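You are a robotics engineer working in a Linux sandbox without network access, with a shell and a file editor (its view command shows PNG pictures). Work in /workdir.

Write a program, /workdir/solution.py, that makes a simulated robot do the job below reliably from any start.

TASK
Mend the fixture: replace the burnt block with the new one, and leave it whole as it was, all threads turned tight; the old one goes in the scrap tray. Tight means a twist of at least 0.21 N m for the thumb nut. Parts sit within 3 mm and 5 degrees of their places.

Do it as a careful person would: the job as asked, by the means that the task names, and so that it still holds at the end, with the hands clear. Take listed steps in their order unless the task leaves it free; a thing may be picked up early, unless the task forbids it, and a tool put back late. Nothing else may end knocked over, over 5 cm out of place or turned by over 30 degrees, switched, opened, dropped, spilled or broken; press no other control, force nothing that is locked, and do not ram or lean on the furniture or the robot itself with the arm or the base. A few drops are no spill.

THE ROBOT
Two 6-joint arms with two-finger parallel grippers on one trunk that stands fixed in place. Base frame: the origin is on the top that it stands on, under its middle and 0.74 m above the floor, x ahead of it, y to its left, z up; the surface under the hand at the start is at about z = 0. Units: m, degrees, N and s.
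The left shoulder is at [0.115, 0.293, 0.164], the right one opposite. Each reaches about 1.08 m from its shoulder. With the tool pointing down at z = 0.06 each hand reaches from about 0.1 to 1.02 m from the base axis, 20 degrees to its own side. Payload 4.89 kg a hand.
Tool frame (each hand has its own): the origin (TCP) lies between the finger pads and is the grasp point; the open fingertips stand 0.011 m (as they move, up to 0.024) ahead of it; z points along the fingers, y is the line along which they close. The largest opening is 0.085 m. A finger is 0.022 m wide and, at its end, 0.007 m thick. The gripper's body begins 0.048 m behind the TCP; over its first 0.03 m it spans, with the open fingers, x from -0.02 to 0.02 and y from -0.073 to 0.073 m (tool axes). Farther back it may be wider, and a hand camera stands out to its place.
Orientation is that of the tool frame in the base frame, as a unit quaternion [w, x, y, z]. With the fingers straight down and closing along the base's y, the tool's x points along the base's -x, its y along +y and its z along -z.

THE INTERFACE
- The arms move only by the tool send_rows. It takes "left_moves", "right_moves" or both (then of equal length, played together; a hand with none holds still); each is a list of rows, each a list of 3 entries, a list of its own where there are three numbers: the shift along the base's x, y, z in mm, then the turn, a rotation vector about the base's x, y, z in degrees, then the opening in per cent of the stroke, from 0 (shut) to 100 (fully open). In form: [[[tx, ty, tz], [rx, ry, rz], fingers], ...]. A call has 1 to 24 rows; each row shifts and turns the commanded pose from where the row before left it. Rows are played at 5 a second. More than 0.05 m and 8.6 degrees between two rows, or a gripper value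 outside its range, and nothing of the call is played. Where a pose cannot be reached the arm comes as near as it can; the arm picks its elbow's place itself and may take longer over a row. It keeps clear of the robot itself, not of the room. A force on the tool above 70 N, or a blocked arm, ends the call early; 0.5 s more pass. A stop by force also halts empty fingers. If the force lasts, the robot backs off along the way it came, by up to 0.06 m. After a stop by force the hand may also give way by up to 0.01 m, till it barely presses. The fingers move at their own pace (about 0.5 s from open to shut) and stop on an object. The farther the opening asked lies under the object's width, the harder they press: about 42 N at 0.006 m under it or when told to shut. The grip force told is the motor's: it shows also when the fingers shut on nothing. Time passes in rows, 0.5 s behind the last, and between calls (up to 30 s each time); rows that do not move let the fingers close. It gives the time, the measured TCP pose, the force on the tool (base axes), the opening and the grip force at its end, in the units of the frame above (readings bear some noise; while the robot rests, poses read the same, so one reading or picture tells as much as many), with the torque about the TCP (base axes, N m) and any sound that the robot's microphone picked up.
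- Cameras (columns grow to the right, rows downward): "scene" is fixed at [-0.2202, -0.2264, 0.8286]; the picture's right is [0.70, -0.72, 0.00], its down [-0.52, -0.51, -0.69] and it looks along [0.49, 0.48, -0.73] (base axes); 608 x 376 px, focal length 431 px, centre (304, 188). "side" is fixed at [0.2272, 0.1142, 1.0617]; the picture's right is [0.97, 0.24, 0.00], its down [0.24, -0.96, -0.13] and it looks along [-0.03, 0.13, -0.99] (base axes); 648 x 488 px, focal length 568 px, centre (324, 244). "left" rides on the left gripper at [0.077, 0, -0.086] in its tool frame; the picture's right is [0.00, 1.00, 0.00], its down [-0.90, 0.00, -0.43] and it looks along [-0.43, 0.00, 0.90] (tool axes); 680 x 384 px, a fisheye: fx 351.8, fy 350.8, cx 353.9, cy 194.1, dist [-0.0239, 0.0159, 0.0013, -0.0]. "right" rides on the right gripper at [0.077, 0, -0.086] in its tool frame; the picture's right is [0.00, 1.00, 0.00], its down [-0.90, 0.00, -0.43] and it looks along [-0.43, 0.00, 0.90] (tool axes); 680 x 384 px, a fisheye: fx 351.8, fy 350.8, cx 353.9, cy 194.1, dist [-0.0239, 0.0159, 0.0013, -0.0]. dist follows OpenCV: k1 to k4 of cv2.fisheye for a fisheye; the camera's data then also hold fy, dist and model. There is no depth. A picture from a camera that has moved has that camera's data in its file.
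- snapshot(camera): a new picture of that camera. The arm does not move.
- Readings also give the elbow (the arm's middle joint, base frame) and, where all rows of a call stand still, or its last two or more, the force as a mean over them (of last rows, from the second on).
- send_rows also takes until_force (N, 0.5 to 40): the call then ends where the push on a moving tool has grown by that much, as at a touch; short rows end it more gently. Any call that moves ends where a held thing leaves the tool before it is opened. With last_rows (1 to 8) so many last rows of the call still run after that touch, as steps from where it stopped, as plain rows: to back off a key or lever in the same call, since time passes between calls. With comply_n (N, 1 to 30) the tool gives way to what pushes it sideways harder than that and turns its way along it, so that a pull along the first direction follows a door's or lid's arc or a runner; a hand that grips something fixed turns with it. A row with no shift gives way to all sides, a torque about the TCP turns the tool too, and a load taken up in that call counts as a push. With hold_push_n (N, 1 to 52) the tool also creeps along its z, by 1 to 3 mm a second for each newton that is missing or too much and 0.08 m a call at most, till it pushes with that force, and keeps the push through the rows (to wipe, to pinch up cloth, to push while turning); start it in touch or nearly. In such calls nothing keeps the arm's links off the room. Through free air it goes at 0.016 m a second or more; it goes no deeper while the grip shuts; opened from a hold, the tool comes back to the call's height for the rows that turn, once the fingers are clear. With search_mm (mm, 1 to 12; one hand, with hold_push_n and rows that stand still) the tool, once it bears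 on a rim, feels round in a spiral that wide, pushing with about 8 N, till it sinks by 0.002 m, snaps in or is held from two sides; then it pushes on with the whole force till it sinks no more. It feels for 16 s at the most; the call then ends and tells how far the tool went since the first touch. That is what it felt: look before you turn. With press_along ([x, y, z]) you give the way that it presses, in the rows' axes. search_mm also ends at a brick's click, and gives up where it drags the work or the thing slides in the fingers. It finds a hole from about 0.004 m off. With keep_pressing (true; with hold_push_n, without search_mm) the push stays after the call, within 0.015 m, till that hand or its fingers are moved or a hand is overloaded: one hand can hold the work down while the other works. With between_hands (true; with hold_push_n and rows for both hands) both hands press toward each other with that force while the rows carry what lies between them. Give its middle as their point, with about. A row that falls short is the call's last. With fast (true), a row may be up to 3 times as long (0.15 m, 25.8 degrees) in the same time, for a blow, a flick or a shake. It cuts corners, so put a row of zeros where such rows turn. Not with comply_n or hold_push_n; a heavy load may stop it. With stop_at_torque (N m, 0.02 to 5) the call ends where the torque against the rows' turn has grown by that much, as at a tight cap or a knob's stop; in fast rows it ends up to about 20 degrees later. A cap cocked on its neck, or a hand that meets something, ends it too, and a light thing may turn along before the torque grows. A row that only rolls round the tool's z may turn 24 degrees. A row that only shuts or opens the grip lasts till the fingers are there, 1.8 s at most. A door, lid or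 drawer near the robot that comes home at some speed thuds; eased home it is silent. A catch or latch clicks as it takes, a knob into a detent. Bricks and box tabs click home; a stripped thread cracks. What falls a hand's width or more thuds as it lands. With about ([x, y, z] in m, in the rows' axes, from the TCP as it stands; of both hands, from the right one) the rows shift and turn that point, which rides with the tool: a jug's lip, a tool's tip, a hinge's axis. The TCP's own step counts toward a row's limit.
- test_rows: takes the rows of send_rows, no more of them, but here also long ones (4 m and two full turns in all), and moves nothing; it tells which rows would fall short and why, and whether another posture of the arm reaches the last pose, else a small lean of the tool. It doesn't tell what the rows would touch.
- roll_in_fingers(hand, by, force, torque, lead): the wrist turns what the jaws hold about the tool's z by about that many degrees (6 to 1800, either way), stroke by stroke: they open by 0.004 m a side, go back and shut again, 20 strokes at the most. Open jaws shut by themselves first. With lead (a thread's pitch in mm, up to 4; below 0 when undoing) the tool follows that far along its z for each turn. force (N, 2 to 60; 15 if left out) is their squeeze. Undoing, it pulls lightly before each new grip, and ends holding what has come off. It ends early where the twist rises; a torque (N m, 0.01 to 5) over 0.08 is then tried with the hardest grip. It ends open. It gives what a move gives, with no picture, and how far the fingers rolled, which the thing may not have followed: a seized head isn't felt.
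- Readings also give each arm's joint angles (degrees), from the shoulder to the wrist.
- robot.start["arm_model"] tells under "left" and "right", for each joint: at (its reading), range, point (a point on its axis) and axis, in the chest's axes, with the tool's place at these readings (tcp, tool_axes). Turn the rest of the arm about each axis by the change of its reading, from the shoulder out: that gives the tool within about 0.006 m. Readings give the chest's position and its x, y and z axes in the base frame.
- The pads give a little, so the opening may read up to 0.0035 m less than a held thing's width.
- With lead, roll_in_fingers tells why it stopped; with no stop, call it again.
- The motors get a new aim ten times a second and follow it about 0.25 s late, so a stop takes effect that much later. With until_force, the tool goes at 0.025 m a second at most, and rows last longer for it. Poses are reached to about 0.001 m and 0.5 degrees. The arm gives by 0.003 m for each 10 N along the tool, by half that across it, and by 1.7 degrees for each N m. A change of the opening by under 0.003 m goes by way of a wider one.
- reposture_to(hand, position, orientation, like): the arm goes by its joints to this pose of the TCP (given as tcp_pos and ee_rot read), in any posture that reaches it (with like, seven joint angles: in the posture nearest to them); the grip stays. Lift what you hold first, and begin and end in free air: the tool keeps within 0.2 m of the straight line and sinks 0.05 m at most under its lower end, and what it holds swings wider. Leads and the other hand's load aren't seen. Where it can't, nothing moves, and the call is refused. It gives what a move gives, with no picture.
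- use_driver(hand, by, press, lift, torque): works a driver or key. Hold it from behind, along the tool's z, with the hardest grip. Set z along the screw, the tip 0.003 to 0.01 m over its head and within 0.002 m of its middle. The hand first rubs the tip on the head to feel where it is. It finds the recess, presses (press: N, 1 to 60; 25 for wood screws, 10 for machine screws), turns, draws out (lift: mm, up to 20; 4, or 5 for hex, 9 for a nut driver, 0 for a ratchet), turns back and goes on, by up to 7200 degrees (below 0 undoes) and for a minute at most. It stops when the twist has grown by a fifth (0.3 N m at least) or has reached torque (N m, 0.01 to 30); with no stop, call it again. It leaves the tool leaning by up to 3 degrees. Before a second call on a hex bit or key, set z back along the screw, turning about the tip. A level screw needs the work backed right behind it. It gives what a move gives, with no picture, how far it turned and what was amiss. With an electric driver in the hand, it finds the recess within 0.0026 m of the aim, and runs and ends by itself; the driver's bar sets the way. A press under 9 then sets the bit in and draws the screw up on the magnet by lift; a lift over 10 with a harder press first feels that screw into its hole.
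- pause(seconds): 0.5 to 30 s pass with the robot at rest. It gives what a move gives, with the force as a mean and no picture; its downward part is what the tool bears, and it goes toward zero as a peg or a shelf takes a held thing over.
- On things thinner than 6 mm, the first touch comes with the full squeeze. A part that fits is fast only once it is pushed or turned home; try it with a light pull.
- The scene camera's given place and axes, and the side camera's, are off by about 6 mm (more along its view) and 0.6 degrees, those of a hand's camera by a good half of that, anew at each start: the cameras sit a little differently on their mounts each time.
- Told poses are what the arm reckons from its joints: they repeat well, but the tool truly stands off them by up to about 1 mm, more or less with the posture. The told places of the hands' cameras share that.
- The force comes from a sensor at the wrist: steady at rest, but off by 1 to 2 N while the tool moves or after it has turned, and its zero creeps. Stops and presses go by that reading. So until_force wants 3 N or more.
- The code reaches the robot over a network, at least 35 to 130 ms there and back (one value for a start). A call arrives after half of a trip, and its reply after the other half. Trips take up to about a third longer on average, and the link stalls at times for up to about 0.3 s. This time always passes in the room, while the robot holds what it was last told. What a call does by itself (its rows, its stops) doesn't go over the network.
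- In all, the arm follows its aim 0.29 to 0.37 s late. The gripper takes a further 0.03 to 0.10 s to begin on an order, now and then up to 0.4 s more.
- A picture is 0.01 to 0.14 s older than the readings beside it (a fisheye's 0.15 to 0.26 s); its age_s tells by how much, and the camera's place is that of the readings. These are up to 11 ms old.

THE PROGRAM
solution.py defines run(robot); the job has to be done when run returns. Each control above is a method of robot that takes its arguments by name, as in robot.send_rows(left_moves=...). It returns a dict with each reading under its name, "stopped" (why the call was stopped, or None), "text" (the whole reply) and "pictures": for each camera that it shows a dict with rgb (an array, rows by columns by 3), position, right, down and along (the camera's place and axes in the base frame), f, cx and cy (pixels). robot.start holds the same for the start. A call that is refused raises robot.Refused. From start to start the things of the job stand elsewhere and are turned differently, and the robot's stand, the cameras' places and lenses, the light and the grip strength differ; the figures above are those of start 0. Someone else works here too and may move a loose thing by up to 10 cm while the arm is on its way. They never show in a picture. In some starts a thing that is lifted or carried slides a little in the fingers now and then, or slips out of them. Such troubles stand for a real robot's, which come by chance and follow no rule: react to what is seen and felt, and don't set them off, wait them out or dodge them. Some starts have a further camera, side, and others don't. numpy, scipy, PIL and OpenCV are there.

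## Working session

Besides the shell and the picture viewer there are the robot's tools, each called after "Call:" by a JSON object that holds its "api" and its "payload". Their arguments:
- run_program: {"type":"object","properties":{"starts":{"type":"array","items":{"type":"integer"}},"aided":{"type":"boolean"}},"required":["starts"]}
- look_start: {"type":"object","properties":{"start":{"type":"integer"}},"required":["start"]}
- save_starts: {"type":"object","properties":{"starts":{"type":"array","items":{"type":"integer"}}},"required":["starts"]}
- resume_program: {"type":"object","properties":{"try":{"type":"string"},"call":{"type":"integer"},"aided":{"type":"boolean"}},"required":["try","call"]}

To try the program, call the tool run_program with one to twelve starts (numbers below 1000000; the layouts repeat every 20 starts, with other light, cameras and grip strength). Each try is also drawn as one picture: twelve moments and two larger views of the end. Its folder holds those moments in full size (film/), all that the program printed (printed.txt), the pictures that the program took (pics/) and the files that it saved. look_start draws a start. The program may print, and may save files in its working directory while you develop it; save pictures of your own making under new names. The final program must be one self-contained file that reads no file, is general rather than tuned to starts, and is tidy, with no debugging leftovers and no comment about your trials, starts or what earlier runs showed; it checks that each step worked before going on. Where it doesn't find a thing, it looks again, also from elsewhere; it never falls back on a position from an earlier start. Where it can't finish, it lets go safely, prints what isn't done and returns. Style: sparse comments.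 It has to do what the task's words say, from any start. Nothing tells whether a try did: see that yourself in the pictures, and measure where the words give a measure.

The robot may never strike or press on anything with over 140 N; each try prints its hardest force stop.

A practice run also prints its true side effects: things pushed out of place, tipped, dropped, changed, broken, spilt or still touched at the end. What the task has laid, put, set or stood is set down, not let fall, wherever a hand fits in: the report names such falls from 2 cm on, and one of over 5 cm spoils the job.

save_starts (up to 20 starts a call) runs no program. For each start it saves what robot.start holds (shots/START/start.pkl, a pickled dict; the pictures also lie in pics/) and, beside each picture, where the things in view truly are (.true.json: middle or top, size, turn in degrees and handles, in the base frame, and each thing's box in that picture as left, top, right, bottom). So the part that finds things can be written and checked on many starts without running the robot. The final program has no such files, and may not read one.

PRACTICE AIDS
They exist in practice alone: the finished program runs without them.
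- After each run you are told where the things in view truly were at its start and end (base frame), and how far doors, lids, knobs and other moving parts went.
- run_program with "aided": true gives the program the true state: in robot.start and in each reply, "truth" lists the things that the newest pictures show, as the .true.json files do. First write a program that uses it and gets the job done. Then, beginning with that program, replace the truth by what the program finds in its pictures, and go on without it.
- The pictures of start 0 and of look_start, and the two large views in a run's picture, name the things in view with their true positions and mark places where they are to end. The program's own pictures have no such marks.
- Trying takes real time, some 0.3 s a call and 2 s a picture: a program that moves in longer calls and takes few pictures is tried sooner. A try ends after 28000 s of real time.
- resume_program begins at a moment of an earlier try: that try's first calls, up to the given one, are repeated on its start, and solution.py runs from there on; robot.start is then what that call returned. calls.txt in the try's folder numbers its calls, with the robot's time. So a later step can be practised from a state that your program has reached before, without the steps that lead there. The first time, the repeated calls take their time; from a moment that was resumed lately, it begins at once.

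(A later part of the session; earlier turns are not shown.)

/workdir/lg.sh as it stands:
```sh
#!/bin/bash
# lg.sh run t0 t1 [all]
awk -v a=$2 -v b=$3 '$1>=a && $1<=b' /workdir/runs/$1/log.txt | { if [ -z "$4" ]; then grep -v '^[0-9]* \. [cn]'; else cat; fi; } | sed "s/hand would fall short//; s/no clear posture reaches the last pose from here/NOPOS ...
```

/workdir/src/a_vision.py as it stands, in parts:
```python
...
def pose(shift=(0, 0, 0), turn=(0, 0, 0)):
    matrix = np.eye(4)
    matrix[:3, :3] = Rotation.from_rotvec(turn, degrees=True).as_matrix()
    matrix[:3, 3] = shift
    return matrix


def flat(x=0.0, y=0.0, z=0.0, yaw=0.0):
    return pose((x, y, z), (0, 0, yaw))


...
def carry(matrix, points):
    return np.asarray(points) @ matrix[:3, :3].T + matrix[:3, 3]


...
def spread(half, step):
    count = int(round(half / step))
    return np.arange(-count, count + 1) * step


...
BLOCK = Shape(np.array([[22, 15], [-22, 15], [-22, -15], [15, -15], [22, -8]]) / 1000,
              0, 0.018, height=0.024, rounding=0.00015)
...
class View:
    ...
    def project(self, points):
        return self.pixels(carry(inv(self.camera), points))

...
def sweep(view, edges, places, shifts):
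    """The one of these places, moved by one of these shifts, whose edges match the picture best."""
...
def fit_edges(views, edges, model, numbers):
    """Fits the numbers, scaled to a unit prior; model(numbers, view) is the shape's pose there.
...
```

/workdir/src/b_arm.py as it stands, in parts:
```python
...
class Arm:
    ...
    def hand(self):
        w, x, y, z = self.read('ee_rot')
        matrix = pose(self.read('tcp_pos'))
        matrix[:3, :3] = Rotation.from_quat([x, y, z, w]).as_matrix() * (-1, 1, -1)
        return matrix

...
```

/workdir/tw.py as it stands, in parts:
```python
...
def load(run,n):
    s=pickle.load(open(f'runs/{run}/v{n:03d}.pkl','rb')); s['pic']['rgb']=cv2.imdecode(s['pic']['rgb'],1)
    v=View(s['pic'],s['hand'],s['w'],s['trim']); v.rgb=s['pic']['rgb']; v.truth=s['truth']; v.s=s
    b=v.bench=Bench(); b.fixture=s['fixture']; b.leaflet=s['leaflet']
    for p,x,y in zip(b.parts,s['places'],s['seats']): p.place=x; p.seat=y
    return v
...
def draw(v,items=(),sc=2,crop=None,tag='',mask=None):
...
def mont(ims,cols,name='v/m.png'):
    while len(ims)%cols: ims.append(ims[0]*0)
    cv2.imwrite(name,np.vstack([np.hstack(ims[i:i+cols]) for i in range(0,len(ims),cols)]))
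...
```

```bash
cd /workdir && cat runs/010_start16/printed.txt | head -30; grep -n "STEP\|grip \|lowered" runs/010_start16/log.txt | cut -c1-200
```

```text
Setback with the new block: the arm fell short
Setback with the new block: the new block does not go into its seat
Setback with the new block: the new block does not go into its seat
Setback with the thumb nut: stopped in row 8 (right hand): the held thing left the tool; the commanded pose is now the measured one
Setback with the thumb nut: there is no clear way for the hand
Setback with the thumb nut: there is no clear way for the hand
Setback with the thumb nut: there is no clear way for the hand
Setback with the thumb nut: there is no clear way for the hand
Setback with the thumb nut: there is no clear way for the hand
Setback with the thumb nut: there is no clear way for the hand
Setback with the thumb nut: there is no clear way for the hand
Setback with the thumb nut: there is no clear way for the hand
Setback with the thumb nut: there is no clear way for the hand
Stopped: thumb nut: there is no clear way for the hand. Not done: tighten a thumb nut; tighten a thumb nut; check the fixture.
1:0 STEP find the parts
18:14 STEP measure the fixture
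53:68 STEP take off the thumb nut
65:87 grip thumb nut [0.4 0.0 -28.0 y-0.0 t0.2] [-1.7 0.5 -25.9 y-0.0 t3.2] 0.93
111:164 grip thumb nut [0.4 0.0 -28.4 y-0.0 t0.2] [-0.4 0.2 -26.8 y0.0 t1.2] 0.92
121:176 STEP take off the thumb nut
135:191 grip thumb nut [-0.3 0.0 -27.4 y0.0 t0.2] [-3.6 0.6 -23.4 y-0.0 t3.8] 0.84
176:265 grip thumb nut [0.2 0.1 -27.2 y0.0 t0.2] [-0.0 0.2 -25.9 y-0.0 t0.4] 0.81
186:277 STEP take off the nest frame
195:286 grip nest frame [-0.0 0.0 -22.9 y0.0 t0.3] [1.0 0.7 -23.8 y0.1 t0.3] 0.88
198:288 grip nest frame [-0.0 0.0 -22.9 y0.0 t0.3] [-0.0 -0.3 -23.1 y0.0 t0.3] 0.91
208:298 STEP take off the guide plate
216:305 grip guide plate [0.6 0.0 -23.3 y0.0 t0.3] [0.4 0.6 -23.3 y-0.2 t0.3] 0.77
219:308 grip guide plate [0.6 0.0 -23.3 y0.0 t0.3] [1.1 0.1 -23.7 y0.0 t0.5] 0.77
229:319 STEP scrap the burnt block
252:344 STEP find the pocket's key
256:348 STEP fit the new block
267:365 grip new block [0.0 0.0 -32.4 y180.0 t0.1] [0.1 0.1 -32.9 y-180.0 t0.2] 0.75
270:368 lowered new block False 3.90 [ 0.4 0.4 3.9 0. -0.1 0.2] [0.4, -0.1, 0.7]
272:368 grip new block [0.1 0.1 -32.9 y-180.0 t0.2] [-6.7 0.7 -24.5 y180.0 t12.7] 0.81
276:388 lowered new block True 7.90 [ 0.2 -0.3 -0.5 0.5 -1.1 0.1] [0.0, 0.9, 1.1]
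278:388 grip new block [-6.7 0.7 -24.5 y180.0 t12.7] [-2.9 0.9 -28.5 y179.9 t12.6] 0.81
281:389 grip new block [-2.9 0.9 -28.5 y179.9 t12.6] [2.2 0.5 -31.6 y180.0 t23.0] 0.89
284:393 lowered new block False 8.60 [ 0.3 0.1 8.6 0.1 0.2 -0. ] [0.3, -0.2, 0.5]
286:393 grip new block [2.2 0.5 -31.6 y180.0 t23.0] [2.6 0.5 -28.9 y180.0 t33.5] 0.86
290:405 lowered new block True 11.00 [ 1.3 -9.4 8.7 0.6 0.7 -0.4] [-3.1, 0.6, 2.1]
292:405 grip new block [2.6 0.5 -28.9 y180.0 t33.5] [5.8 0.5 -32.4 y-180.0 t33.6] 0.81
295:407 grip new block [5.8 0.5 -32.4 y-180.0 t33.6] [5.2 0.4 -33.7 y-179.9 t29.3] 0.89
298:411 lowered new block False 7.60 [ 0.4 -0. 7.5 0. 0.1 0.3] [0.0, 0.0, 0.8]
300:411 grip new block [5.2 0.4 -33.7 y-179.9 t29.3] [6.5 0.4 -33.0 y-179.9 t34.1] 0.81
304:419 lowered new block True 7.30 [ 0.1 -9.7 7.4 -0.1 -0. 0.1] [2.4, 0.9, 0.5]
306:419 grip new block [6.5 0.4 -33.0 y-179.9 t34.1] [5.8 0.3 -32.4 y-179.9 t34.3] 0.84
309:420 grip new block [5.8 0.3 -32.4 y-179.9 t34.3] [6.8 0.4 -29.0 y-179.9 t43.8] 0.92
313:425 grip new block [6.8 0.4 -29.0 y-179.9 t43.8] [6.0 0.4 -26.7 y-179.8 t48.0] 0.86
329:444 grip new block [-0.4 0.0 -32.5 y-180.0 t0.3] [-6.2 0.3 -29.8 y179.9 t10.7] 0.82
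332:447 lowered new block False 8.20 [ 0.2 -0.7 8.2 0.1 -0. -0.1] [0.1, -0.8, 0.7]
334:447 grip new block [-6.2 0.3 -29.8 y179.9 t10.7] [-9.1 0.8 -26.9 y179.8 t6.6] 0.73
338:457 lowered new block True 11.60 [ 0.7 -8.9 8.2 0.4 -0.1 -0. ] [0.4, 0.2, 1.3]
340:457 grip new block [-9.1 0.8 -26.9 y179.8 t6.6] [-1.7 0.9 -33.8 y179.8 t16.3] 0.79
343:459 grip new block [-1.7 0.9 -33.8 y179.8 t16.3] [-2.1 0.9 -33.7 y179.8 t16.2] 0.72
346:462 lowered new block False 9.70 [0.6 0.4 9.6 0.2 0.2 0.2] [-1.2, 0.0, -0.6]
348:462 grip new block [-2.1 0.9 -33.7 y179.8 t16.2] [-6.5 0.5 -29.6 y179.7 t9.9] 0.88
352:477 lowered new block True 10.80 [ 0.9 -11.6 5.5 2.5 0.8 0.2] [-1.9, 1.5, 1.6]
354:477 grip new block [-6.5 0.5 -29.6 y179.7 t9.9] [-0.1 0.7 -34.7 y179.7 t19.1] 0.77
357:479 grip new block [-0.1 0.7 -34.7 y179.7 t19.1] [-3.5 0.6 -32.7 y179.7 t14.1] 0.77
360:483 lowered new block False 6.20 [ 0.3 -0.3 6.1 0.1 -0.3 0.1] [0.2, 0.1, 0.8]
362:483 grip new block [-3.5 0.6 -32.7 y179.7 t14.1] [-5.8 0.6 -30.0 y179.7 t10.8] 0.79
366:498 lowered new block True 9.40 [-0. -9.1 6.1 0.1 -0.4 0.1] [0.7, -0.1, 1.9]
368:498 grip new block [-5.8 0.6 -30.0 y179.7 t10.8] [0.1 0.8 -35.0 y179.7 t19.8] 0.74
371:500 grip new block [0.1 0.8 -35.0 y179.7 t19.8] [0.4 1.0 -35.2 y179.7 t20.3] 0.77
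374:503 lowered new block False 9.00 [ 0.3 0.2 8.9 -0.4 -0. 0.3] [-0.7, 0.5, 0.0]
376:503 grip new block [0.4 1.0 -35.2 y179.7 t20.3] [-2.8 0.9 -32.4 y179.7 t15.4] 0.76
380:517 lowered new block True 8.30 [ 0.3 -10.7 4.3 1. 0.2 0.6] [-3.1, -0.7, 2.9]
382:517 grip new block [-2.8 0.9 -32.4 y179.7 t15.4] [-2.0 0.6 -33.0 y179.7 t16.3] 0.84
386:521 grip new block [-2.0 0.6 -33.0 y179.7 t16.3] [-0.8 0.6 -34.6 y179.7 t17.6] 0.82
403:542 grip new block [-0.2 0.0 -33.1 y180.0 t0.3] [-5.9 -0.5 -27.9 y-179.9 t10.2] 0.75
406:545 lowered new block False 17.30 [ 0.3 -2.7 17.1 0.2 -0.3 0.7] [0.0, -1.2, 1.0]
408:545 grip new block [-5.9 -0.5 -27.9 y-179.9 t10.2] [1.6 0.0 -34.1 y-179.9 t22.1] 0.92
412:549 lowered new block True 4.50 [ 0.9 -4.6 11.8 0.1 -0.2 -0.2] [0.0, -0.2, 1.5]
414:549 grip new block [1.6 0.0 -34.1 y-179.9 t22.1] [0.1 0.1 -29.4 y-179.9 t31.8] 0.82
417:550 grip new block [0.1 0.1 -29.4 y-179.9 t31.8] [6.1 -0.0 -31.6 y-179.9 t42.6] 0.78
420:553 lowered new block False 13.50 [ 0.4 -0.3 13.5 0.1 -0.3 -0.1] [2.7, 1.4, -0.1]
422:553 grip new block [6.1 -0.0 -31.6 y-179.9 t42.6] [3.6 0.2 -28.1 y-179.9 t36.6] 0.84
426:562 lowered new block True 18.10 [ 0.7 -15.1 13.5 -0.1 0.1 1.1] [0.4, 0.4, 1.5]
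428:562 grip new block [3.6 0.2 -28.1 y-179.9 t36.6] [5.2 0.3 -34.6 y-179.9 t31.3] 0.79
431:564 grip new block [5.2 0.3 -34.6 y-179.9 t31.3] [1.8 0.1 -33.6 y-179.8 t21.7] 0.84
434:567 lowered new block False 9.00 [ 0.4 -0.5 9. -0.2 -0.3 -0.1] [1.1, 0.3, 0.6]
436:567 grip new block [1.8 0.1 -33.6 y-179.8 t21.7] [2.8 0.2 -32.0 y-179.9 t32.2] 0.87
440:577 lowered new block True 9.80 [ 0.6 -10.2 8.8 -0.7 -0. -0.4] [-0.4, 0.4, 1.6]
442:577 grip new block [2.8 0.2 -32.0 y-179.9 t32.2] [5.8 0.5 -31.8 y-179.9 t42.2] 0.79
445:578 grip new block [5.8 0.5 -31.8 y-179.9 t42.2] [6.2 0.4 -29.7 y-179.9 t45.9] 0.84
448:582 lowered new block False 15.50 [ 0.8 -1. 15.5 0.2 0.1 0.1] [-0.2, -0.1, 1.4]
450:582 grip new block [6.2 0.4 -29.7 y-179.9 t45.9] [3.5 0.6 -20.5 y-179.9 t57.2] 0.82
454:589 lowered new block True 23.50 [ 0.3 -19.5 15.5 0.1 0.3 -1.6] [0.3, 0.1, 1.0]
456:589 grip new block [3.5 0.6 -20.5 y-179.9 t57.2] [4.9 0.2 -25.4 y-179.9 t51.3] 0.89
460:594 grip new block [4.9 0.2 -25.4 y-179.9 t51.3] [6.4 0.3 -27.8 y-179.9 t49.7] 0.84
478:612 grip new block [0.0 0.0 -33.2 y180.0 t0.5] [-9.4 0.1 -34.7 y179.9 t4.7] 0.92
481:615 lowered new block False 11.30 [ 0.1 -1.7 11.2 0.3 -0.1 0.5] [0.7, -4.1, 1.2]
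483:615 grip new block [-9.4 0.1 -34.7 y179.9 t4.7] [-11.1 0.5 -32.8 y179.8 t3.0] 0.79
487:625 lowered new block True 10.80 [ 0.1 -9. 9.1 0.7 -0.6 -1. ] [2.4, -0.4, 0.3]
489:625 grip new block [-11.1 0.5 -32.8 y179.8 t3.0] [-3.6 0.6 -39.9 y179.8 t13.4] 0.74
492:626 grip new block [-3.6 0.6 -39.9 y179.8 t13.4] [-6.2 0.2 -37.3 y179.9 t10.1] 0.83
495:630 lowered new block False 13.60 [-0.5 0.6 13.6 0.2 0.3 -0.2] [0.9, 0.5, 0.1]
497:630 grip new block [-6.2 0.2 -37.3 y179.9 t10.1] [-0.8 0.6 -42.0 y179.8 t19.2] 0.74
501:644 lowered new block True 2.10 [ 0.4 -10. 7.8 1.1 -0.1 -0.7] [3.4, 0.8, 1.0]
511:647 STEP fit the guide plate
523:661 grip guide plate [-0.3 0.0 -23.4 y-0.0 t0.3] [0.3 0.2 -23.1 y0.3 t0.4] 0.75
527:668 lowered guide plate False 6.30 [ 0.3 0.9 6.3 0.2 0. -0.2] [-0.3, 0.6, 0.9]
529:668 grip guide plate [0.3 0.2 -23.1 y0.3 t0.4] [-0.4 0.1 -23.2 y0.3 t0.1] 0.79
533:684 lowered guide plate True 4.20 [ 0.7 1.8 4.3 -1.7 0.1 0.8] [0.2, 0.6, 0.9]
535:684 grip guide plate [-0.4 0.1 -23.2 y0.3 t0.1] [-1.7 0.1 -22.6 y1.3 t2.1] 0.71
538:687 grip guide plate [-1.7 0.1 -22.6 y1.3 t2.1] [-0.8 0.1 -23.0 y1.3 t2.7] 0.85
542:694 lowered guide plate False 5.70 [ 0.4 0.4 5.7 -0.1 -0.1 0.2] [0.4, 0.2, 0.7]
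544:694 grip guide plate [-0.8 0.1 -23.0 y1.3 t2.7] [-1.8 0.1 -22.7 y1.2 t2.1] 0.73
548:700 lowered guide plate True 0.20 [ 0.3 1.1 -0.1 0.8 -0.3 0. ] [0.1, -1.1, 1.8]
555:704 STEP fit the nest frame
566:715 grip nest frame [-0.4 0.0 -22.9 y0.0 t0.2] [-1.0 0.0 -22.8 y-0.0 t0.2] 0.88
570:721 lowered nest frame False 2.00 [ 0.7 0.4 2. -0.2 0. -0.3] [-0.7, 0.6, -1.4]
577:725 STEP tighten a thumb nut
```

```bash
cd /workdir && cat runs/010_start15/printed.txt | head -30; grep -n "STEP\|change" runs/010_start15/log.txt | cut -c1-200; ls runs/010_start15 | head -20
```

```text
Setback with the nest frame: stopped in row 9 (right hand): the held thing left the tool; the commanded pose is now the measured one
Setback with the burnt block: the scrap tray is out of reach of this hand
Setback with the burnt block: the scrap tray is out of reach of this hand
Setback with the burnt block: the scrap tray is out of reach of this hand
Setback with the burnt block: the burnt block is not to be seen within reach
Setback in changing hands: the right hand cannot be parked
Setback with the burnt block: the burnt block is not to be seen within reach
Setback in changing hands: the right hand cannot be parked
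Setback with the burnt block: there is no clear way for the hand
Setback in changing hands: the right hand cannot be parked
Setback with the burnt block: there is no clear way for the hand
Setback in changing hands: the right hand cannot be parked
Setback with the burnt block: there is no clear way for the hand
Setback in changing hands: the right hand cannot be parked
Setback with the burnt block: there is no clear way for the hand
Setback in changing hands: the right hand cannot be parked
Stopped: burnt block: there is no clear way for the hand. Not done: scrap the burnt block; find the pocket's key; fit the new block; fit the guide plate; fit the nest frame; tighten a thumb nut; tighten a thumb nut; check the fixture.
Setback in clearing the hands: the right hand cannot be parked
Setback in clearing the hands: the left hand cannot be parked
1:0 STEP find the parts
5:4 change left (0.58, 0.33, 0.48)
18:14 STEP measure the fixture
19:14 change left (0.58, 0.33, 0.48)
35:36 change right (0.58, 0.33, 0.48)
53:71 STEP take off the thumb nut
103:160 . c103 r {'until_force': 4} [240.5 58.7 94.3] j 54.20 -144.10 F [-0.4, -0.4, -0.1] Tz 0.04 w 27.60 g 41.20 stopped in row 3 (right hand): the force on the tool changed by as much as was asked;
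113:182 . c112 r {'until_force': 4} [285.1 134.2 27.4] j 55.00 0.60 F [-0.7, -0.3, 0.4] Tz 0.01 w 27.60 g 41.80 stopped in row 14 (right hand): the force on the tool changed by as much as was asked; t
121:185 STEP take off the thumb nut
165:262 . c154 r {'until_force': 4} [240.6 -57.5 94.2] j 44.20 -163.00 F [-0.1, -0.4, 0.2] Tz 0.04 w 27.60 g 41.30 stopped in row 3 (right hand): the force on the tool changed by as much as was asked;
176:285 . c164 r {'until_force': 4} [ 274.5 -145.1 26.7] j 29.30 -14.70 F [0.4, -0.2, 0.8] Tz -0.01 w 27.60 g 42.00 stopped in row 14 (right hand): the force on the tool changed by as much as was aske
184:289 STEP take off the nest frame
206:310 STEP take off the guide plate
219:329 . c200 r {'until_force': 4} [205.2 194.8 22.4] j 64.40 -25.50 F [0.0, -0.3, -0.1] Tz 0.01 w 49.90 g 41.20 stopped in row 14 (right hand): the force on the tool changed by as much as was asked;
227:333 STEP scrap the burnt block
244:339 change left (0.58, 0.33, 0.48)
263:355 change right (0.4, 0.1, 0.6)
283:374 change left (0.4, 0.1, 0.6)
303:411 . c289 l {'until_force': 4} [ 168.7 -278. 36.9] j 70.10 -1.40 F [-0.2, -0.7, 1.2] Tz 0.00 w 30.00 g 42.10 stopped in row 14 (left hand): the force on the tool changed by as much as was asked; 
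325:419 change right (0.58, 0.33, 0.48)
346:423 change left (0.58, 0.33, 0.48)
409:434 change right (0.4, 0.1, 0.6)
463:434 change left (0.4, 0.1, 0.6)
517:434 change right (0.58, 0.33, 0.48)
571:434 change left (0.58, 0.33, 0.48)
calls.txt
film
film.png
log.txt
pics
printed.txt
solution.py
v001.pkl
v002.pkl
v003.pkl
v004.pkl
v005.pkl
v006.pkl
v007.pkl
v008.pkl
v009.pkl
v010.pkl
v011.pkl
v012.pkl
v013.pkl
```

```bash
cd /workdir && ./lg.sh 010_start16 348 412 all 210
```

```text
348 . c233 r  [289.4 150.3 110.7] j 55.60 -124.60 F [-0.8, 0.9, -0.4] Tz -0.10 w 43.70 g 0.00 
348 . view 38
348 key -0.65
348 STEP fit the new block
354 . c236 r  [148.7 48.7 84.3] j 62.90 63.80 F [0.6, -0.3, -0.1] Tz 0.02 w 43.70 g 0.10 
354 . view 39
354 try new block [149.2 48.6 0.0 y179.2 t0.0] [151.3 52.0 0.0 y170.2 t0.0] 1.00
354 locate new block [151.3 52.0 0.0 y170.2 t0.0]
356 . c239 r  [151.4 52.4 58.4] j 62.80 72.60 F [0.8, -0.3, 0.4] Tz 0.05 w 43.70 g 0.00 
358 . c240 r {'uf': 6} [151.4 52.4 32.2] j 62.80 72.60 F [-0.4, -0.1, 0.3] Tz -0.01 w 43.70 g 0.10 
359 . c241 r  [151.4 52.4 32.4] j 62.90 72.60 F [-0.3, 0.2, 0.7] Tz 0.00 w 29.90 g 40.50 
361 . c242 r {'uf': 20} [151.4 52.3 44.1] j 62.80 72.60 F [0.5, -0.3, -0.6] Tz -0.02 w 29.90 g 41.00 
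365 . c244 r  [289.7 149.7 68.9] j 55.30 -34.70 F [-1.0, 1.0, -0.8] Tz -0.10 w 29.90 g 41.10 
365 . view 40
365 grip new block [0.0 0.0 -32.4 y180.0 t0.1] [0.1 0.1 -32.9 y-180.0 t0.2] 0.75
366 . c246 r  [289.8 149.5 65.9] j 55.50 -34.50 F [-1.0, 1.0, -1.0] Tz -0.09 w 29.90 g 40.40 
368 . c247 r {'uf': 4} [289.6 149.5 58.8] j 55.50 -34.50 F [0.4, -0.1, 0.7] Tz -0.02 w 29.90 g 40.90  10 (right hand): the force on the tool changed by as much as was asked
368 lowered new block False 3.90 [ 0.4 0.4 3.9 0. -0.1 0.2] [0.4, -0.1, 0.7]
368 . view 41
368 grip new block [0.1 0.1 -32.9 y-180.0 t0.2] [-6.7 0.7 -24.5 y180.0 t12.7] 0.81
386 . c249 r {'hold_push_n': 8, 'search_mm': 3} [289.3 149. 54.6] j 55.90 -34.60 F [-0.1, 2.2, 0.2] Tz -0.07 w 29.90 g 40.90 
386 EXTRA ['the right tool went since the first touch: [-0.0005, -0.0003, 0.0005]']
388 . c250 r {'uf': 7} [289.4 148.8 54.4] j 55.80 -34.70 F [0.0, 0.9, 1.1] Tz -0.02 w 29.90 g 40.80  3 (right hand): the force on the tool changed by as much as was asked
388 lowered new block True 7.90 [ 0.2 -0.3 -0.5 0.5 -1.1 0.1] [0.0, 0.9, 1.1]
388 . view 42
388 grip new block [-6.7 0.7 -24.5 y180.0 t12.7] [-2.9 0.9 -28.5 y179.9 t12.6] 0.81
389 . c252 r {'uf': 20} [289.3 148.8 65.6] j 55.80 -34.70 F [0.0, -0.2, -0.4] Tz 0.00 w 29.90 g 40.90 
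389 . view 43
389 grip new block [-2.9 0.9 -28.5 y179.9 t12.6] [2.2 0.5 -31.6 y180.0 t23.0] 0.89
391 . c254 r  [289.6 159.4 63.2] j 60.30 -27.80 F [1.6, -1.4, -0.7] Tz -0.02 w 29.90 g 41.40 
393 . c255 r {'uf': 4} [289.9 159.6 60.6] j 60.30 -27.90 F [0.3, -0.2, 0.5] Tz -0.01 w 29.90 g 40.60  6 (right hand): the force on the tool changed by as much as was asked
393 lowered new block False 8.60 [ 0.3 0.1 8.6 0.1 0.2 -0. ] [0.3, -0.2, 0.5]
393 . view 44
393 grip new block [2.2 0.5 -31.6 y180.0 t23.0] [2.6 0.5 -28.9 y180.0 t33.5] 0.86
404 . c257 r {'hold_push_n': 8, 'search_mm': 3} [291. 150.4 60.5] j 59.60 -29.20 F [-6.0, 1.8, 8.2] Tz 0.02 w 29.90 g 40.90 
404 EXTRA ['the right tool went since the first touch: [0.0011, -0.0088, 0.0]']
405 . c258 r {'uf': 7} [290.9 150.1 60.7] j 59.60 -29.10 F [-3.1, 0.6, 2.1] Tz 0.01 w 29.90 g 40.90  3 (right hand): the force on the tool changed by as much as was asked
405 lowered new block True 11.00 [ 1.3 -9.4 8.7 0.6 0.7 -0.4] [-3.1, 0.6, 2.1]
405 . view 45
405 grip new block [2.6 0.5 -28.9 y180.0 t33.5] [5.8 0.5 -32.4 y-180.0 t33.6] 0.81
407 . c260 r {'uf': 20} [292.5 148.8 68.8] j 59.50 -29.10 F [0.4, 0.1, -0.9] Tz -0.03 w 29.90 g 40.90 
407 . view 46
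407 grip new block [5.8 0.5 -32.4 y-180.0 t33.6] [5.2 0.4 -33.7 y-179.9 t29.3] 0.89
408 . c262 r  [291.4 159.7 67. ] j 61.30 -25.20 F [0.9, -2.1, 5.5] Tz -0.05 w 29.90 g 40.80 
411 . c263 r {'uf': 4} [289.9 161.1 61.4] j 61.30 -25.50 F [0.0, 0.0, 0.8] Tz 0.02 w 29.90 g 40.30  8 (right hand): the force on the tool changed by as much as was asked
411 lowered new block False 7.60 [ 0.4 -0. 7.5 0. 0.1 0.3] [0.0, 0.0, 0.8]
411 . view 47
411 grip new block [5.2 0.4 -33.7 y-179.9 t29.3] [6.5 0.4 -33.0 y-179.9 t34.1] 0.81
```

```bash
cd /workdir && cat > t5.py <<'E'
from tw import *
ims=[]
for n in (39,40,41,42,43,44,45,46,47):
    v=load('010_start16',n)
    pl=v.hand@flat(0,0,-0.0324,180) if n>39 else v.bench.new.place
    t=[t for t in v.truth if 'new' in t['name']]
    print(n, t[0] if t else None)
    im=draw(v,[(BLOCK.edges[:1],pl)] if 0 else [],sc=3,tag=str(n))
    c=v.project(carry(pl,(0,0,0.01)))*3; H,W=im.shape[:2]
    x,y=int(W-c[0]),int(H-c[1]); im=cv2.getRectSubPix(im,(480,400),(x,y)); cv2.putText(im,str(n),(4,16),0,0.5,(0,255,255),1); ims.append(im)
mont(ims,3)
E
python t5.py
```

```text
39 {'name': 'new block', 'centre': [0.152, 0.053, 0.012], 'size': [0.044, 0.03, 0.024], 'yaw': 170.0, 'tilt': 0, 'foot_top_z': [0.0, 0.024]}
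40 {'name': 'new block', 'centre': [0.29, 0.151, 0.049], 'size': [0.044, 0.03, 0.024], 'yaw': -89.0, 'tilt': 0, 'foot_top_z': [0.037, 0.061]}
41 {'name': 'new block', 'centre': [0.29, 0.15, 0.038], 'size': [0.044, 0.03, 0.024], 'yaw': -90.0, 'tilt': 0, 'foot_top_z': [0.027, 0.05]}
42 {'name': 'new block', 'centre': [0.29, 0.15, 0.034], 'size': [0.044, 0.03, 0.024], 'yaw': -89.0, 'tilt': 1, 'foot_top_z': [0.022, 0.046]}
43 {'name': 'new block', 'centre': [0.29, 0.15, 0.045], 'size': [0.044, 0.03, 0.024], 'yaw': -89.0, 'tilt': 1, 'foot_top_z': [0.033, 0.057]}
44 {'name': 'new block', 'centre': [0.29, 0.153, 0.041], 'size': [0.044, 0.03, 0.024], 'yaw': -90.0, 'tilt': 23, 'foot_top_z': [0.022, 0.061]}
45 {'name': 'new block', 'centre': [0.291, 0.143, 0.041], 'size': [0.044, 0.03, 0.024], 'yaw': -89.0, 'tilt': 22, 'foot_top_z': [0.022, 0.061]}
46 {'name': 'new block', 'centre': [0.292, 0.142, 0.05], 'size': [0.044, 0.03, 0.024], 'yaw': -89.0, 'tilt': 23, 'foot_top_z': [0.03, 0.069]}
47 {'name': 'new block', 'centre': [0.29, 0.152, 0.043], 'size': [0.044, 0.03, 0.024], 'yaw': -90.0, 'tilt': 29, 'foot_top_z': [0.022, 0.064]}
```

View /workdir/v/m.png

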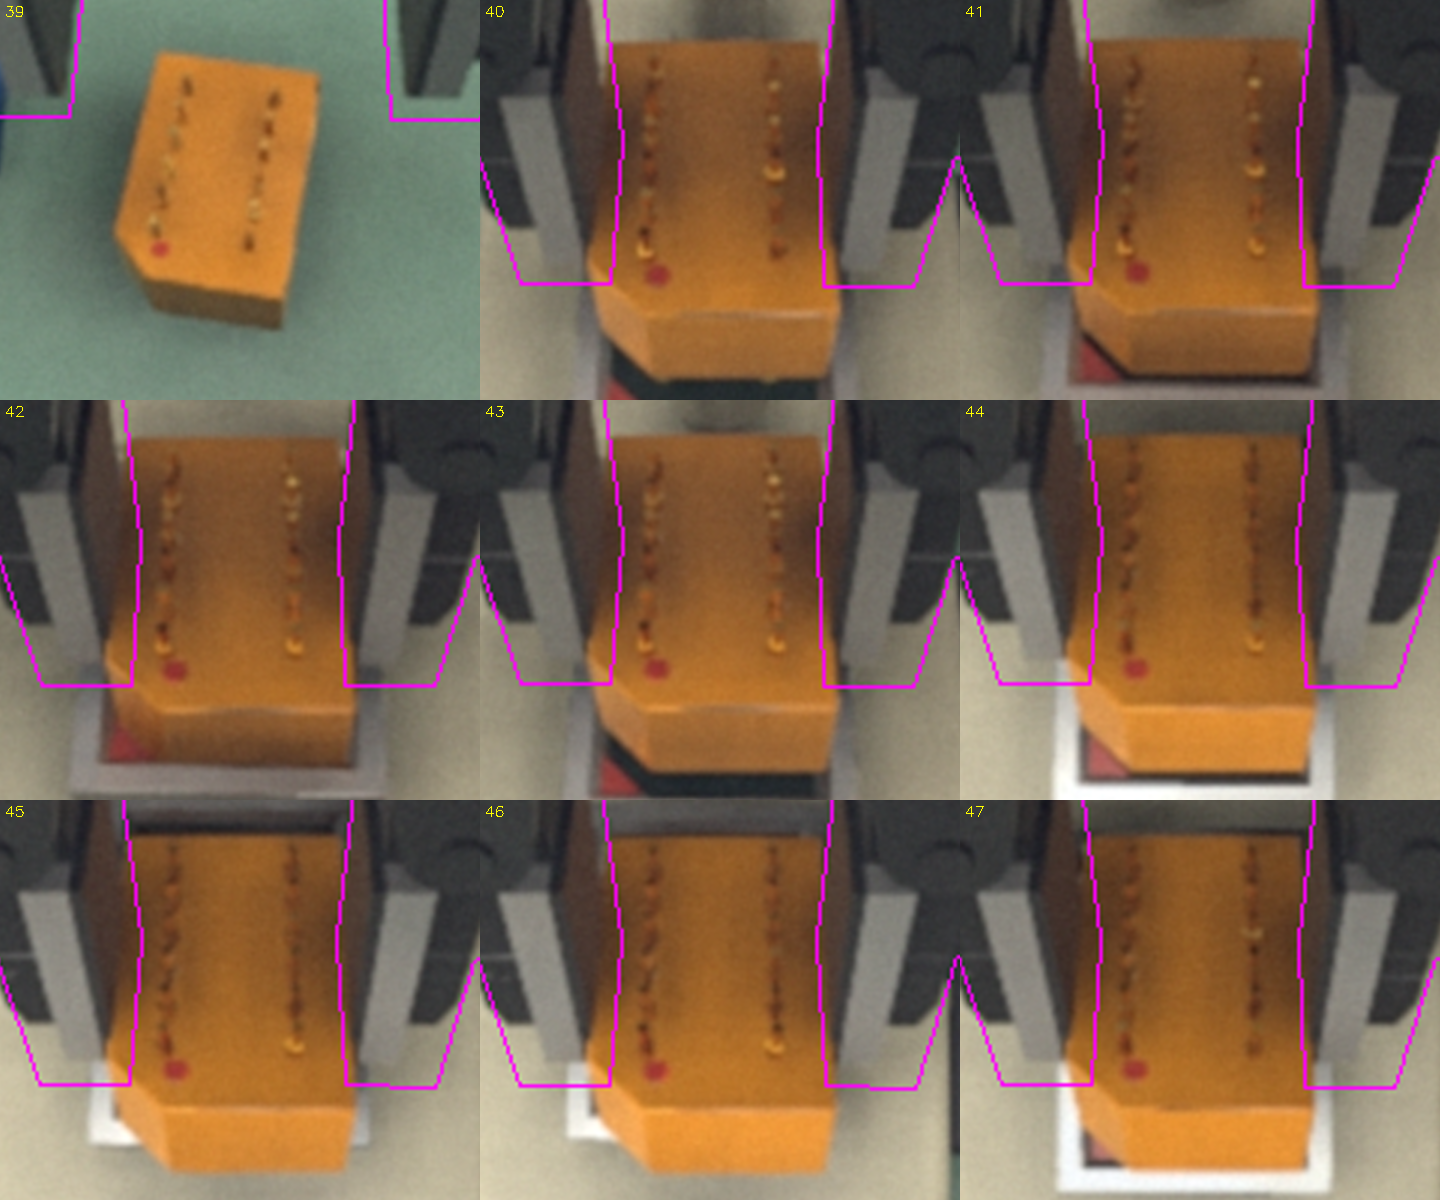

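```bash
cd /workdir && cat > t6.py <<'E'
from tw import *
import os,re
names={0:'thumb nut',1:'thumb nut',2:'nest frame',3:'guide plate',4:'burnt block',5:'new block'}
res={}
for run in sorted(os.listdir('runs')):
    if run[:3] not in ('009','010'): continue
    last=None; g0=None; out=[]
    for f in sorted(glob.glob(f'runs/{run}/v*.pkl')):
        s=pickle.load(open(f,'rb'))
        if s['held'] is None: last=None; continue
        if s['held']!=last: g0=s['grip']; cnt=0
        last=s['held']; cnt+=1
        if cnt>2: continue
        v=load(run,int(f[-7:-4])); part=v.bench.parts[last]
        place=v.hand@g0
        ts=[t for t in v.truth if t['name'].startswith(names[last])]
        if not ts: continue
        t=min(ts,key=lambda t:norm(np.array(t['centre'])-place[:3,3]))
        tz=t['centre'][2]-part.shape.height/2-place[2,3]
        slides=[v.hand[:3,:3]@(0,y,z) for y in spread(0.001,0.0005) for z in np.arange(-0.012,0.005,0.0005)]
        seen=sweep(v,part.shape.edges,[place],slides)
        def model(n,_): return pose(v.hand[:3,:3]@(n*(0.0,0.001,0.003)))@seen
        n,sup=fit_edges([v],part.shape.edges,model,np.zeros(3))
        d=v.hand[:3,:3].T@(model(n,0)-place)[:3,3]
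        d0=v.hand[:3,:3].T@(seen-place)[:3,3]
        out.append(f"{names[last][:5]} t{tz*1000:.1f} s{d0[2]*1000:.1f} f{d[2]*1000:.1f} y{d[1]*1000:.1f} {sup:.2f}")
        res.setdefault(names[last],[]).append((d[2]-tz,d0[2]-tz,sup))
    print(run,' | '.join(out))
for k,r in res.items():
    r=np.array(r); print(k,len(r),'mean',r[:,:2].mean(0)*1000,'sd',r[:,:2].std(0)*1000,'max',abs(r[:,:2]).max(0)*1000,'sup',r[:,2].min(),r[:,2].mean())
E
python t6.py
```

```text
009_start4 thumb t0.0 s0.0 f0.0 y0.7 0.67 | thumb t0.0 s-0.5 f-0.4 y-0.2 0.77 | thumb t0.7 s1.0 f0.9 y-0.4 0.75 | nest  t0.0 s-0.5 f0.4 y0.4 0.80 | nest  t0.5 s0.5 f0.1 y0.5 0.81 | guide t-0.0 s0.0 f0.3 y0.7 0.77 | guide t0.5 s-0.5 f0.3 y0.9 0.82 | burnt t-4.4 s-3.0 f-3.5 y0.3 0.31 | new b t-4.0 s-4.0 f-3.7 y0.5 0.87 | guide t0.2 s1.0 f0.7 y0.7 0.65 | nest  t0.3 s0.5 f0.3 y0.6 0.84 | thumb t-0.2 s0.0 f-0.1 y0.7 0.73 | thumb t0.6 s0.0 f0.1 y0.3 0.67
009_start7 thumb t-0.0 s-0.5 f-0.2 y-0.4 0.78 | thumb t-0.0 s0.5 f0.9 y0.3 0.82 | thumb t0.6 s0.0 f0.2 y0.3 0.76 | nest  t0.0 s0.5 f0.1 y-0.6 0.76 | nest  t0.3 s0.5 f0.0 y-0.4 0.81 | guide t0.0 s0.5 f0.2 y-0.3 0.72 | guide t0.1 s0.5 f0.4 y-0.5 0.75
010_start0 thumb t-0.0 s0.0 f0.1 y0.8 0.76 | thumb t0.3 s3.5 f4.1 y-1.2 0.58 | thumb t0.5 s1.0 f0.9 y-0.5 0.78 | nest  t-0.0 s0.5 f0.4 y0.5 0.75 | nest  t-0.3 s0.0 f-0.1 y0.8 0.67 | guide t-0.0 s0.0 f0.1 y0.7 0.74 | guide t-0.1 s0.0 f0.1 y0.5 0.77 | burnt t-0.8 s-2.0 f-1.0 y0.6 0.51 | new b t-3.4 s-6.0 f-5.2 y-0.9 0.59 | new b t-3.3 s-5.0 f-4.9 y-1.1 0.63 | guide t0.2 s0.5 f0.3 y0.9 0.75 | nest  t0.6 s0.5 f0.3 y0.4 0.72 | nest  t0.3 s-0.5 f-0.7 y0.8 0.47 | thumb t-0.0 s-1.0 f-0.8 y1.0 0.69 | thumb t-0.4 s-0.5 f-0.6 y0.4 0.75 | thumb t0.4 s0.0 f0.3 y0.9 0.76 | thumb t-0.2 s0.5 f0.7 y0.7 0.75
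010_start1 thumb t-0.0 s0.0 f0.0 y0.6 0.76 | thumb t0.7 s1.5 f1.7 y0.1 0.83 | thumb t0.8 s0.5 f0.8 y0.1 0.83 | nest  t-0.0 s-0.5 f0.0 y0.6 0.85 | nest  t-0.2 s0.5 f0.4 y0.6 0.83 | guide t0.0 s0.5 f0.2 y0.6 0.74 | guide t0.5 s0.5 f0.3 y0.5 0.70 | burnt t0.4 s-1.0 f-0.1 y-0.1 0.52 | new b t-0.5 s0.5 f0.5 y-0.6 0.80 | guide t-0.5 s-0.5 f-0.4 y0.6 0.77 | guide t0.4 s0.0 f-0.1 y0.5 0.81 | nest  t-0.1 s0.5 f0.1 y0.7 0.84 | thumb t0.1 s0.0 f-0.3 y-0.0 0.76 | thumb t0.3 s0.0 f-0.1 y0.3 0.70 | thumb t0.2 s0.0 f0.0 y-0.1 0.65
010_start11 thumb t-0.0 s0.0 f0.1 y0.8 0.82 | thumb t0.8 s2.5 f2.0 y-0.5 0.69 | thumb t0.8 s1.0 f1.1 y-0.2 0.82 | nest  t-0.0 s0.0 f0.4 y0.9 0.79 | nest  t-0.1 s0.5 f0.6 y0.9 0.71 | guide t0.0 s0.5 f0.5 y0.8 0.72 | guide t-0.3 s0.0 f0.6 y0.5 0.78 | burnt t0.5 s-0.5 f0.1 y-0.1 0.71 | new b t0.4 s1.0 f1.3 y0.9 0.71 | new b t0.2 s1.0 f1.5 y0.1 0.56 | guide t0.1 s1.0 f0.4 y0.8 0.59 | nest  t0.1 s0.5 f0.7 y0.8 0.74 | thumb t0.3 s0.5 f0.4 y0.3 0.64 | thumb t0.1 s-0.5 f-0.1 y0.6 0.69 | thumb t-0.2 s0.5 f0.5 y0.7 0.67 | thumb t0.1 s1.0 f0.8 y0.8 0.82
010_start15 thumb t0.0 s0.0 f0.3 y0.6 0.71 | thumb t0.1 s1.5 f1.4 y-0.1 0.79 | thumb t0.0 s0.5 f0.2 y0.4 0.80 | thumb t0.6 s1.5 f1.4 y-0.6 0.83 | nest  t0.0 s0.5 f0.5 y0.7 0.78 | nest  t-0.6 s0.0 f-0.2 y0.4 0.79 | guide t-0.0 s0.5 f0.4 y0.7 0.77 | guide t-0.3 s0.5 f0.3 y0.6 0.75 | burnt t0.0 s0.5 f0.8 y0.8 0.71
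010_start16 thumb t-0.0 s0.0 f0.1 y0.6 0.86 | thumb t0.7 s0.5 f0.5 y0.3 0.85 | thumb t-0.0 s1.0 f0.7 y0.8 0.71 | thumb t0.6 s2.5 f2.0 y0.2 0.85 | nest  t-0.0 s0.5 f0.0 y0.9 0.75 | nest  t-0.5 s0.0 f-0.2 y0.5 0.76 | guide t0.0 s0.5 f0.1 y0.7 0.73 | guide t0.0 s-0.5 f-0.2 y0.7 0.72 | burnt t0.3 s-1.0 f-0.2 y0.5 0.51 | new b t0.5 s-1.0 f-0.4 y0.2 0.73 | new b t-0.4 s-0.5 f0.3 y0.5 0.62 | new b t2.3 s-5.0 f-4.4 y-0.2 0.69 | new b t2.6 s-5.0 f-4.3 y-0.0 0.66 | new b t-1.1 s-1.5 f-1.3 y0.5 0.94 | new b t-2.1 s-1.5 f-1.1 y0.7 1.00 | new b t-4.6 s-12.0 f-13.0 y-1.0 0.54 | new b t-4.0 s-12.0 f-13.3 y-0.9 0.51 | guide t-0.1 s0.5 f0.3 y0.8 0.67 | guide t0.0 s0.0 f0.1 y0.7 0.76 | nest  t-0.2 s0.0 f-0.2 y0.8 0.76
010_start2 thumb t-0.0 s0.0 f0.0 y0.4 0.70 | thumb t0.9 s4.0 f3.8 y-0.2 0.63 | thumb t0.5 s0.5 f0.5 y-0.0 0.78 | nest  t0.0 s0.5 f0.2 y-0.1 0.83 | nest  t0.0 s0.5 f0.4 y0.1 0.77 | guide t0.0 s0.0 f0.2 y0.7 0.71 | guide t0.4 s0.5 f0.5 y0.3 0.75 | burnt t-2.3 s-4.0 f-3.3 y0.5 0.65 | new b t-0.4 s-0.5 f-0.1 y0.3 0.73 | new b t0.2 s-0.5 f0.1 y0.2 0.86 | new b t-0.7 s0.0 f0.4 y0.0 0.67 | new b t-0.1 s1.0 f0.6 y0.2 0.63 | guide t0.0 s0.5 f0.3 y0.2 0.73 | nest  t0.3 s0.0 f0.3 y0.2 0.79 | thumb t0.1 s0.5 f0.3 y0.7 0.67 | thumb t0.1 s0.0 f0.2 y0.1 0.70 | thumb t0.0 s0.5 f0.3 y0.5 0.68 | thumb t-0.2 s-0.5 f-0.5 y0.9 0.67
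010_start7 thumb t0.0 s0.0 f0.1 y-0.4 0.75 | thumb t0.6 s-1.5 f-1.1 y0.4 0.73 | thumb t0.2 s0.0 f0.3 y0.4 0.76 | nest  t0.0 s0.0 f0.1 y-0.4 0.78 | nest  t-0.2 s0.0 f0.0 y-0.5 0.81 | guide t-0.0 s0.5 f0.2 y-0.4 0.78 | guide t0.1 s0.0 f0.3 y-0.4 0.75 | burnt t-2.0 s-2.5 f-2.1 y0.0 0.73 | new b t-0.7 s-0.5 f0.2 y-0.5 0.90 | new b t-0.2 s-0.5 f0.5 y-0.5 0.88 | guide t0.4 s0.5 f0.1 y0.0 0.78 | nest  t-0.3 s-1.5 f-0.7 y-0.0 0.69 | thumb t-0.0 s0.5 f0.5 y0.3 0.80 | thumb t0.2 s0.0 f0.1 y0.4 0.69 | thumb t-0.4 s0.5 f0.2 y-0.2 0.81
010_start8 thumb t-0.0 s-0.5 f-0.2 y-0.4 0.71 | thumb t1.0 s0.0 f0.2 y0.7 0.78 | thumb t-0.0 s0.5 f0.3 y-0.9 0.74 | thumb t-0.3 s-0.5 f-0.5 y0.8 0.78 | nest  t0.0 s0.0 f0.6 y-0.9 0.79 | nest  t0.2 s0.0 f0.6 y-0.7 0.87 | guide t-0.0 s0.0 f0.3 y-0.6 0.75 | guide t0.1 s0.0 f0.3 y-0.7 0.82 | burnt t-0.5 s1.0 f1.1 y-0.7 0.57 | new b t-0.4 s-1.5 f-1.0 y0.1 0.65 | new b t-0.2 s-1.0 f-1.0 y-0.1 0.60 | new b t-0.4 s0.0 f0.4 y-0.7 0.84 | guide t0.6 s0.0 f0.3 y-0.7 0.82 | nest  t-0.4 s-1.0 f-0.0 y-0.8 0.82 | thumb t-0.0 s0.5 f0.5 y-0.9 0.76 | thumb t0.5 s0.0 f0.4 y-0.7 0.60 | thumb t0.2 s-0.5 f0.0 y-0.1 0.69
thumb nut 56 mean [0.24 0.2 ] sd [0.81 0.88] max [3.83 3.21] sup 0.5769230769230769 0.7419227220692856
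nest frame 29 mean [0.16 0.11] sd [0.36 0.48] max [0.97 1.21] sup 0.46785714285714286 0.7716806064082986
guide plate 30 mean [0.18 0.17] sd [0.29 0.42] max [0.92 1.  ] sup 0.5911111111111111 0.7456429527661076
burnt block 9 mean [ 0.07 -0.41] sd [0.8  1.16] max [1.62 1.7 ] sup 0.3137254901960784 0.5808879107198435
new block 23 mean [-1.2  -1.48] sd [3.19 2.93] max [9.37 8.04] sup 0.5076923076923077 0.7217327713661159
```

```bash
cd /workdir && python -c "
import pickle,numpy as np
s=pickle.load(open('shots/0/start.pkl','rb'))
m=s['arm_model']['right']
for k,v in m.items():
    if isinstance(v,list) and isinstance(v[0],dict):
        for j in v: print(j)
    else: print(k,v)
"; ls runs/010_start16/film; python -c "
import cv2,numpy as np
a=cv2.imread('/workdir/start0/pics/000_scene.png'); print(a.shape)
a=cv2.imread('/workdir/shots/0/pics/000_scene.png') if 0 else a
cv2.imwrite('/workdir/v/m.png',cv2.resize(a,None,fx=2,fy=2,interpolation=cv2.INTER_CUBIC))"
```

```text
at [34.47, 13.92, 0.0, 77.95, 91.89, 90.01, 34.48]
range [[-170.0, 170.0], [-95.0, 112.0], [0.0, 0.0], [2.0, 164.0], [-66.0, 273.0], [-170.0, 170.0], [-175.0, 175.0]]
point [[0.06, -0.42, 0.0], [-0.0181, -0.3062, 0.0], [-0.0181, -0.3062, 0.0], [0.1403, -0.3564, 0.4126], [0.4633, -0.1346, 0.3998], [0.3915, -0.0299, 0.3998], [0.4739, 0.0267, 0.2998]]
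axis [[0.0, 0.0, 1.0], [-0.5659, 0.8244, 0.0], [0.0, 0.0, 0.0], [-0.5659, 0.8244, 0.0], [0.5659, -0.8244, 0.0], [-0.8244, -0.5659, -0.0004], [0.0004, 0.0001, -1.0]]
slides [False, False, False, False, False, False, False]
tcp [0.474, 0.0267, 0.1578]
tool_axes [[-1.0, 0.0002, -0.0004], [0.0002, 1.0, 0.0001], [0.0004, 0.0001, -1.0]]
00_0s.png
01_35s.png
02_63s.png
03_103s.png
04_152s.png
05_193s.png
06_277s.png
07_348s.png
08_483s.png
09_683s.png
10_759s.png
11_882s.png
(376, 608, 3)
```

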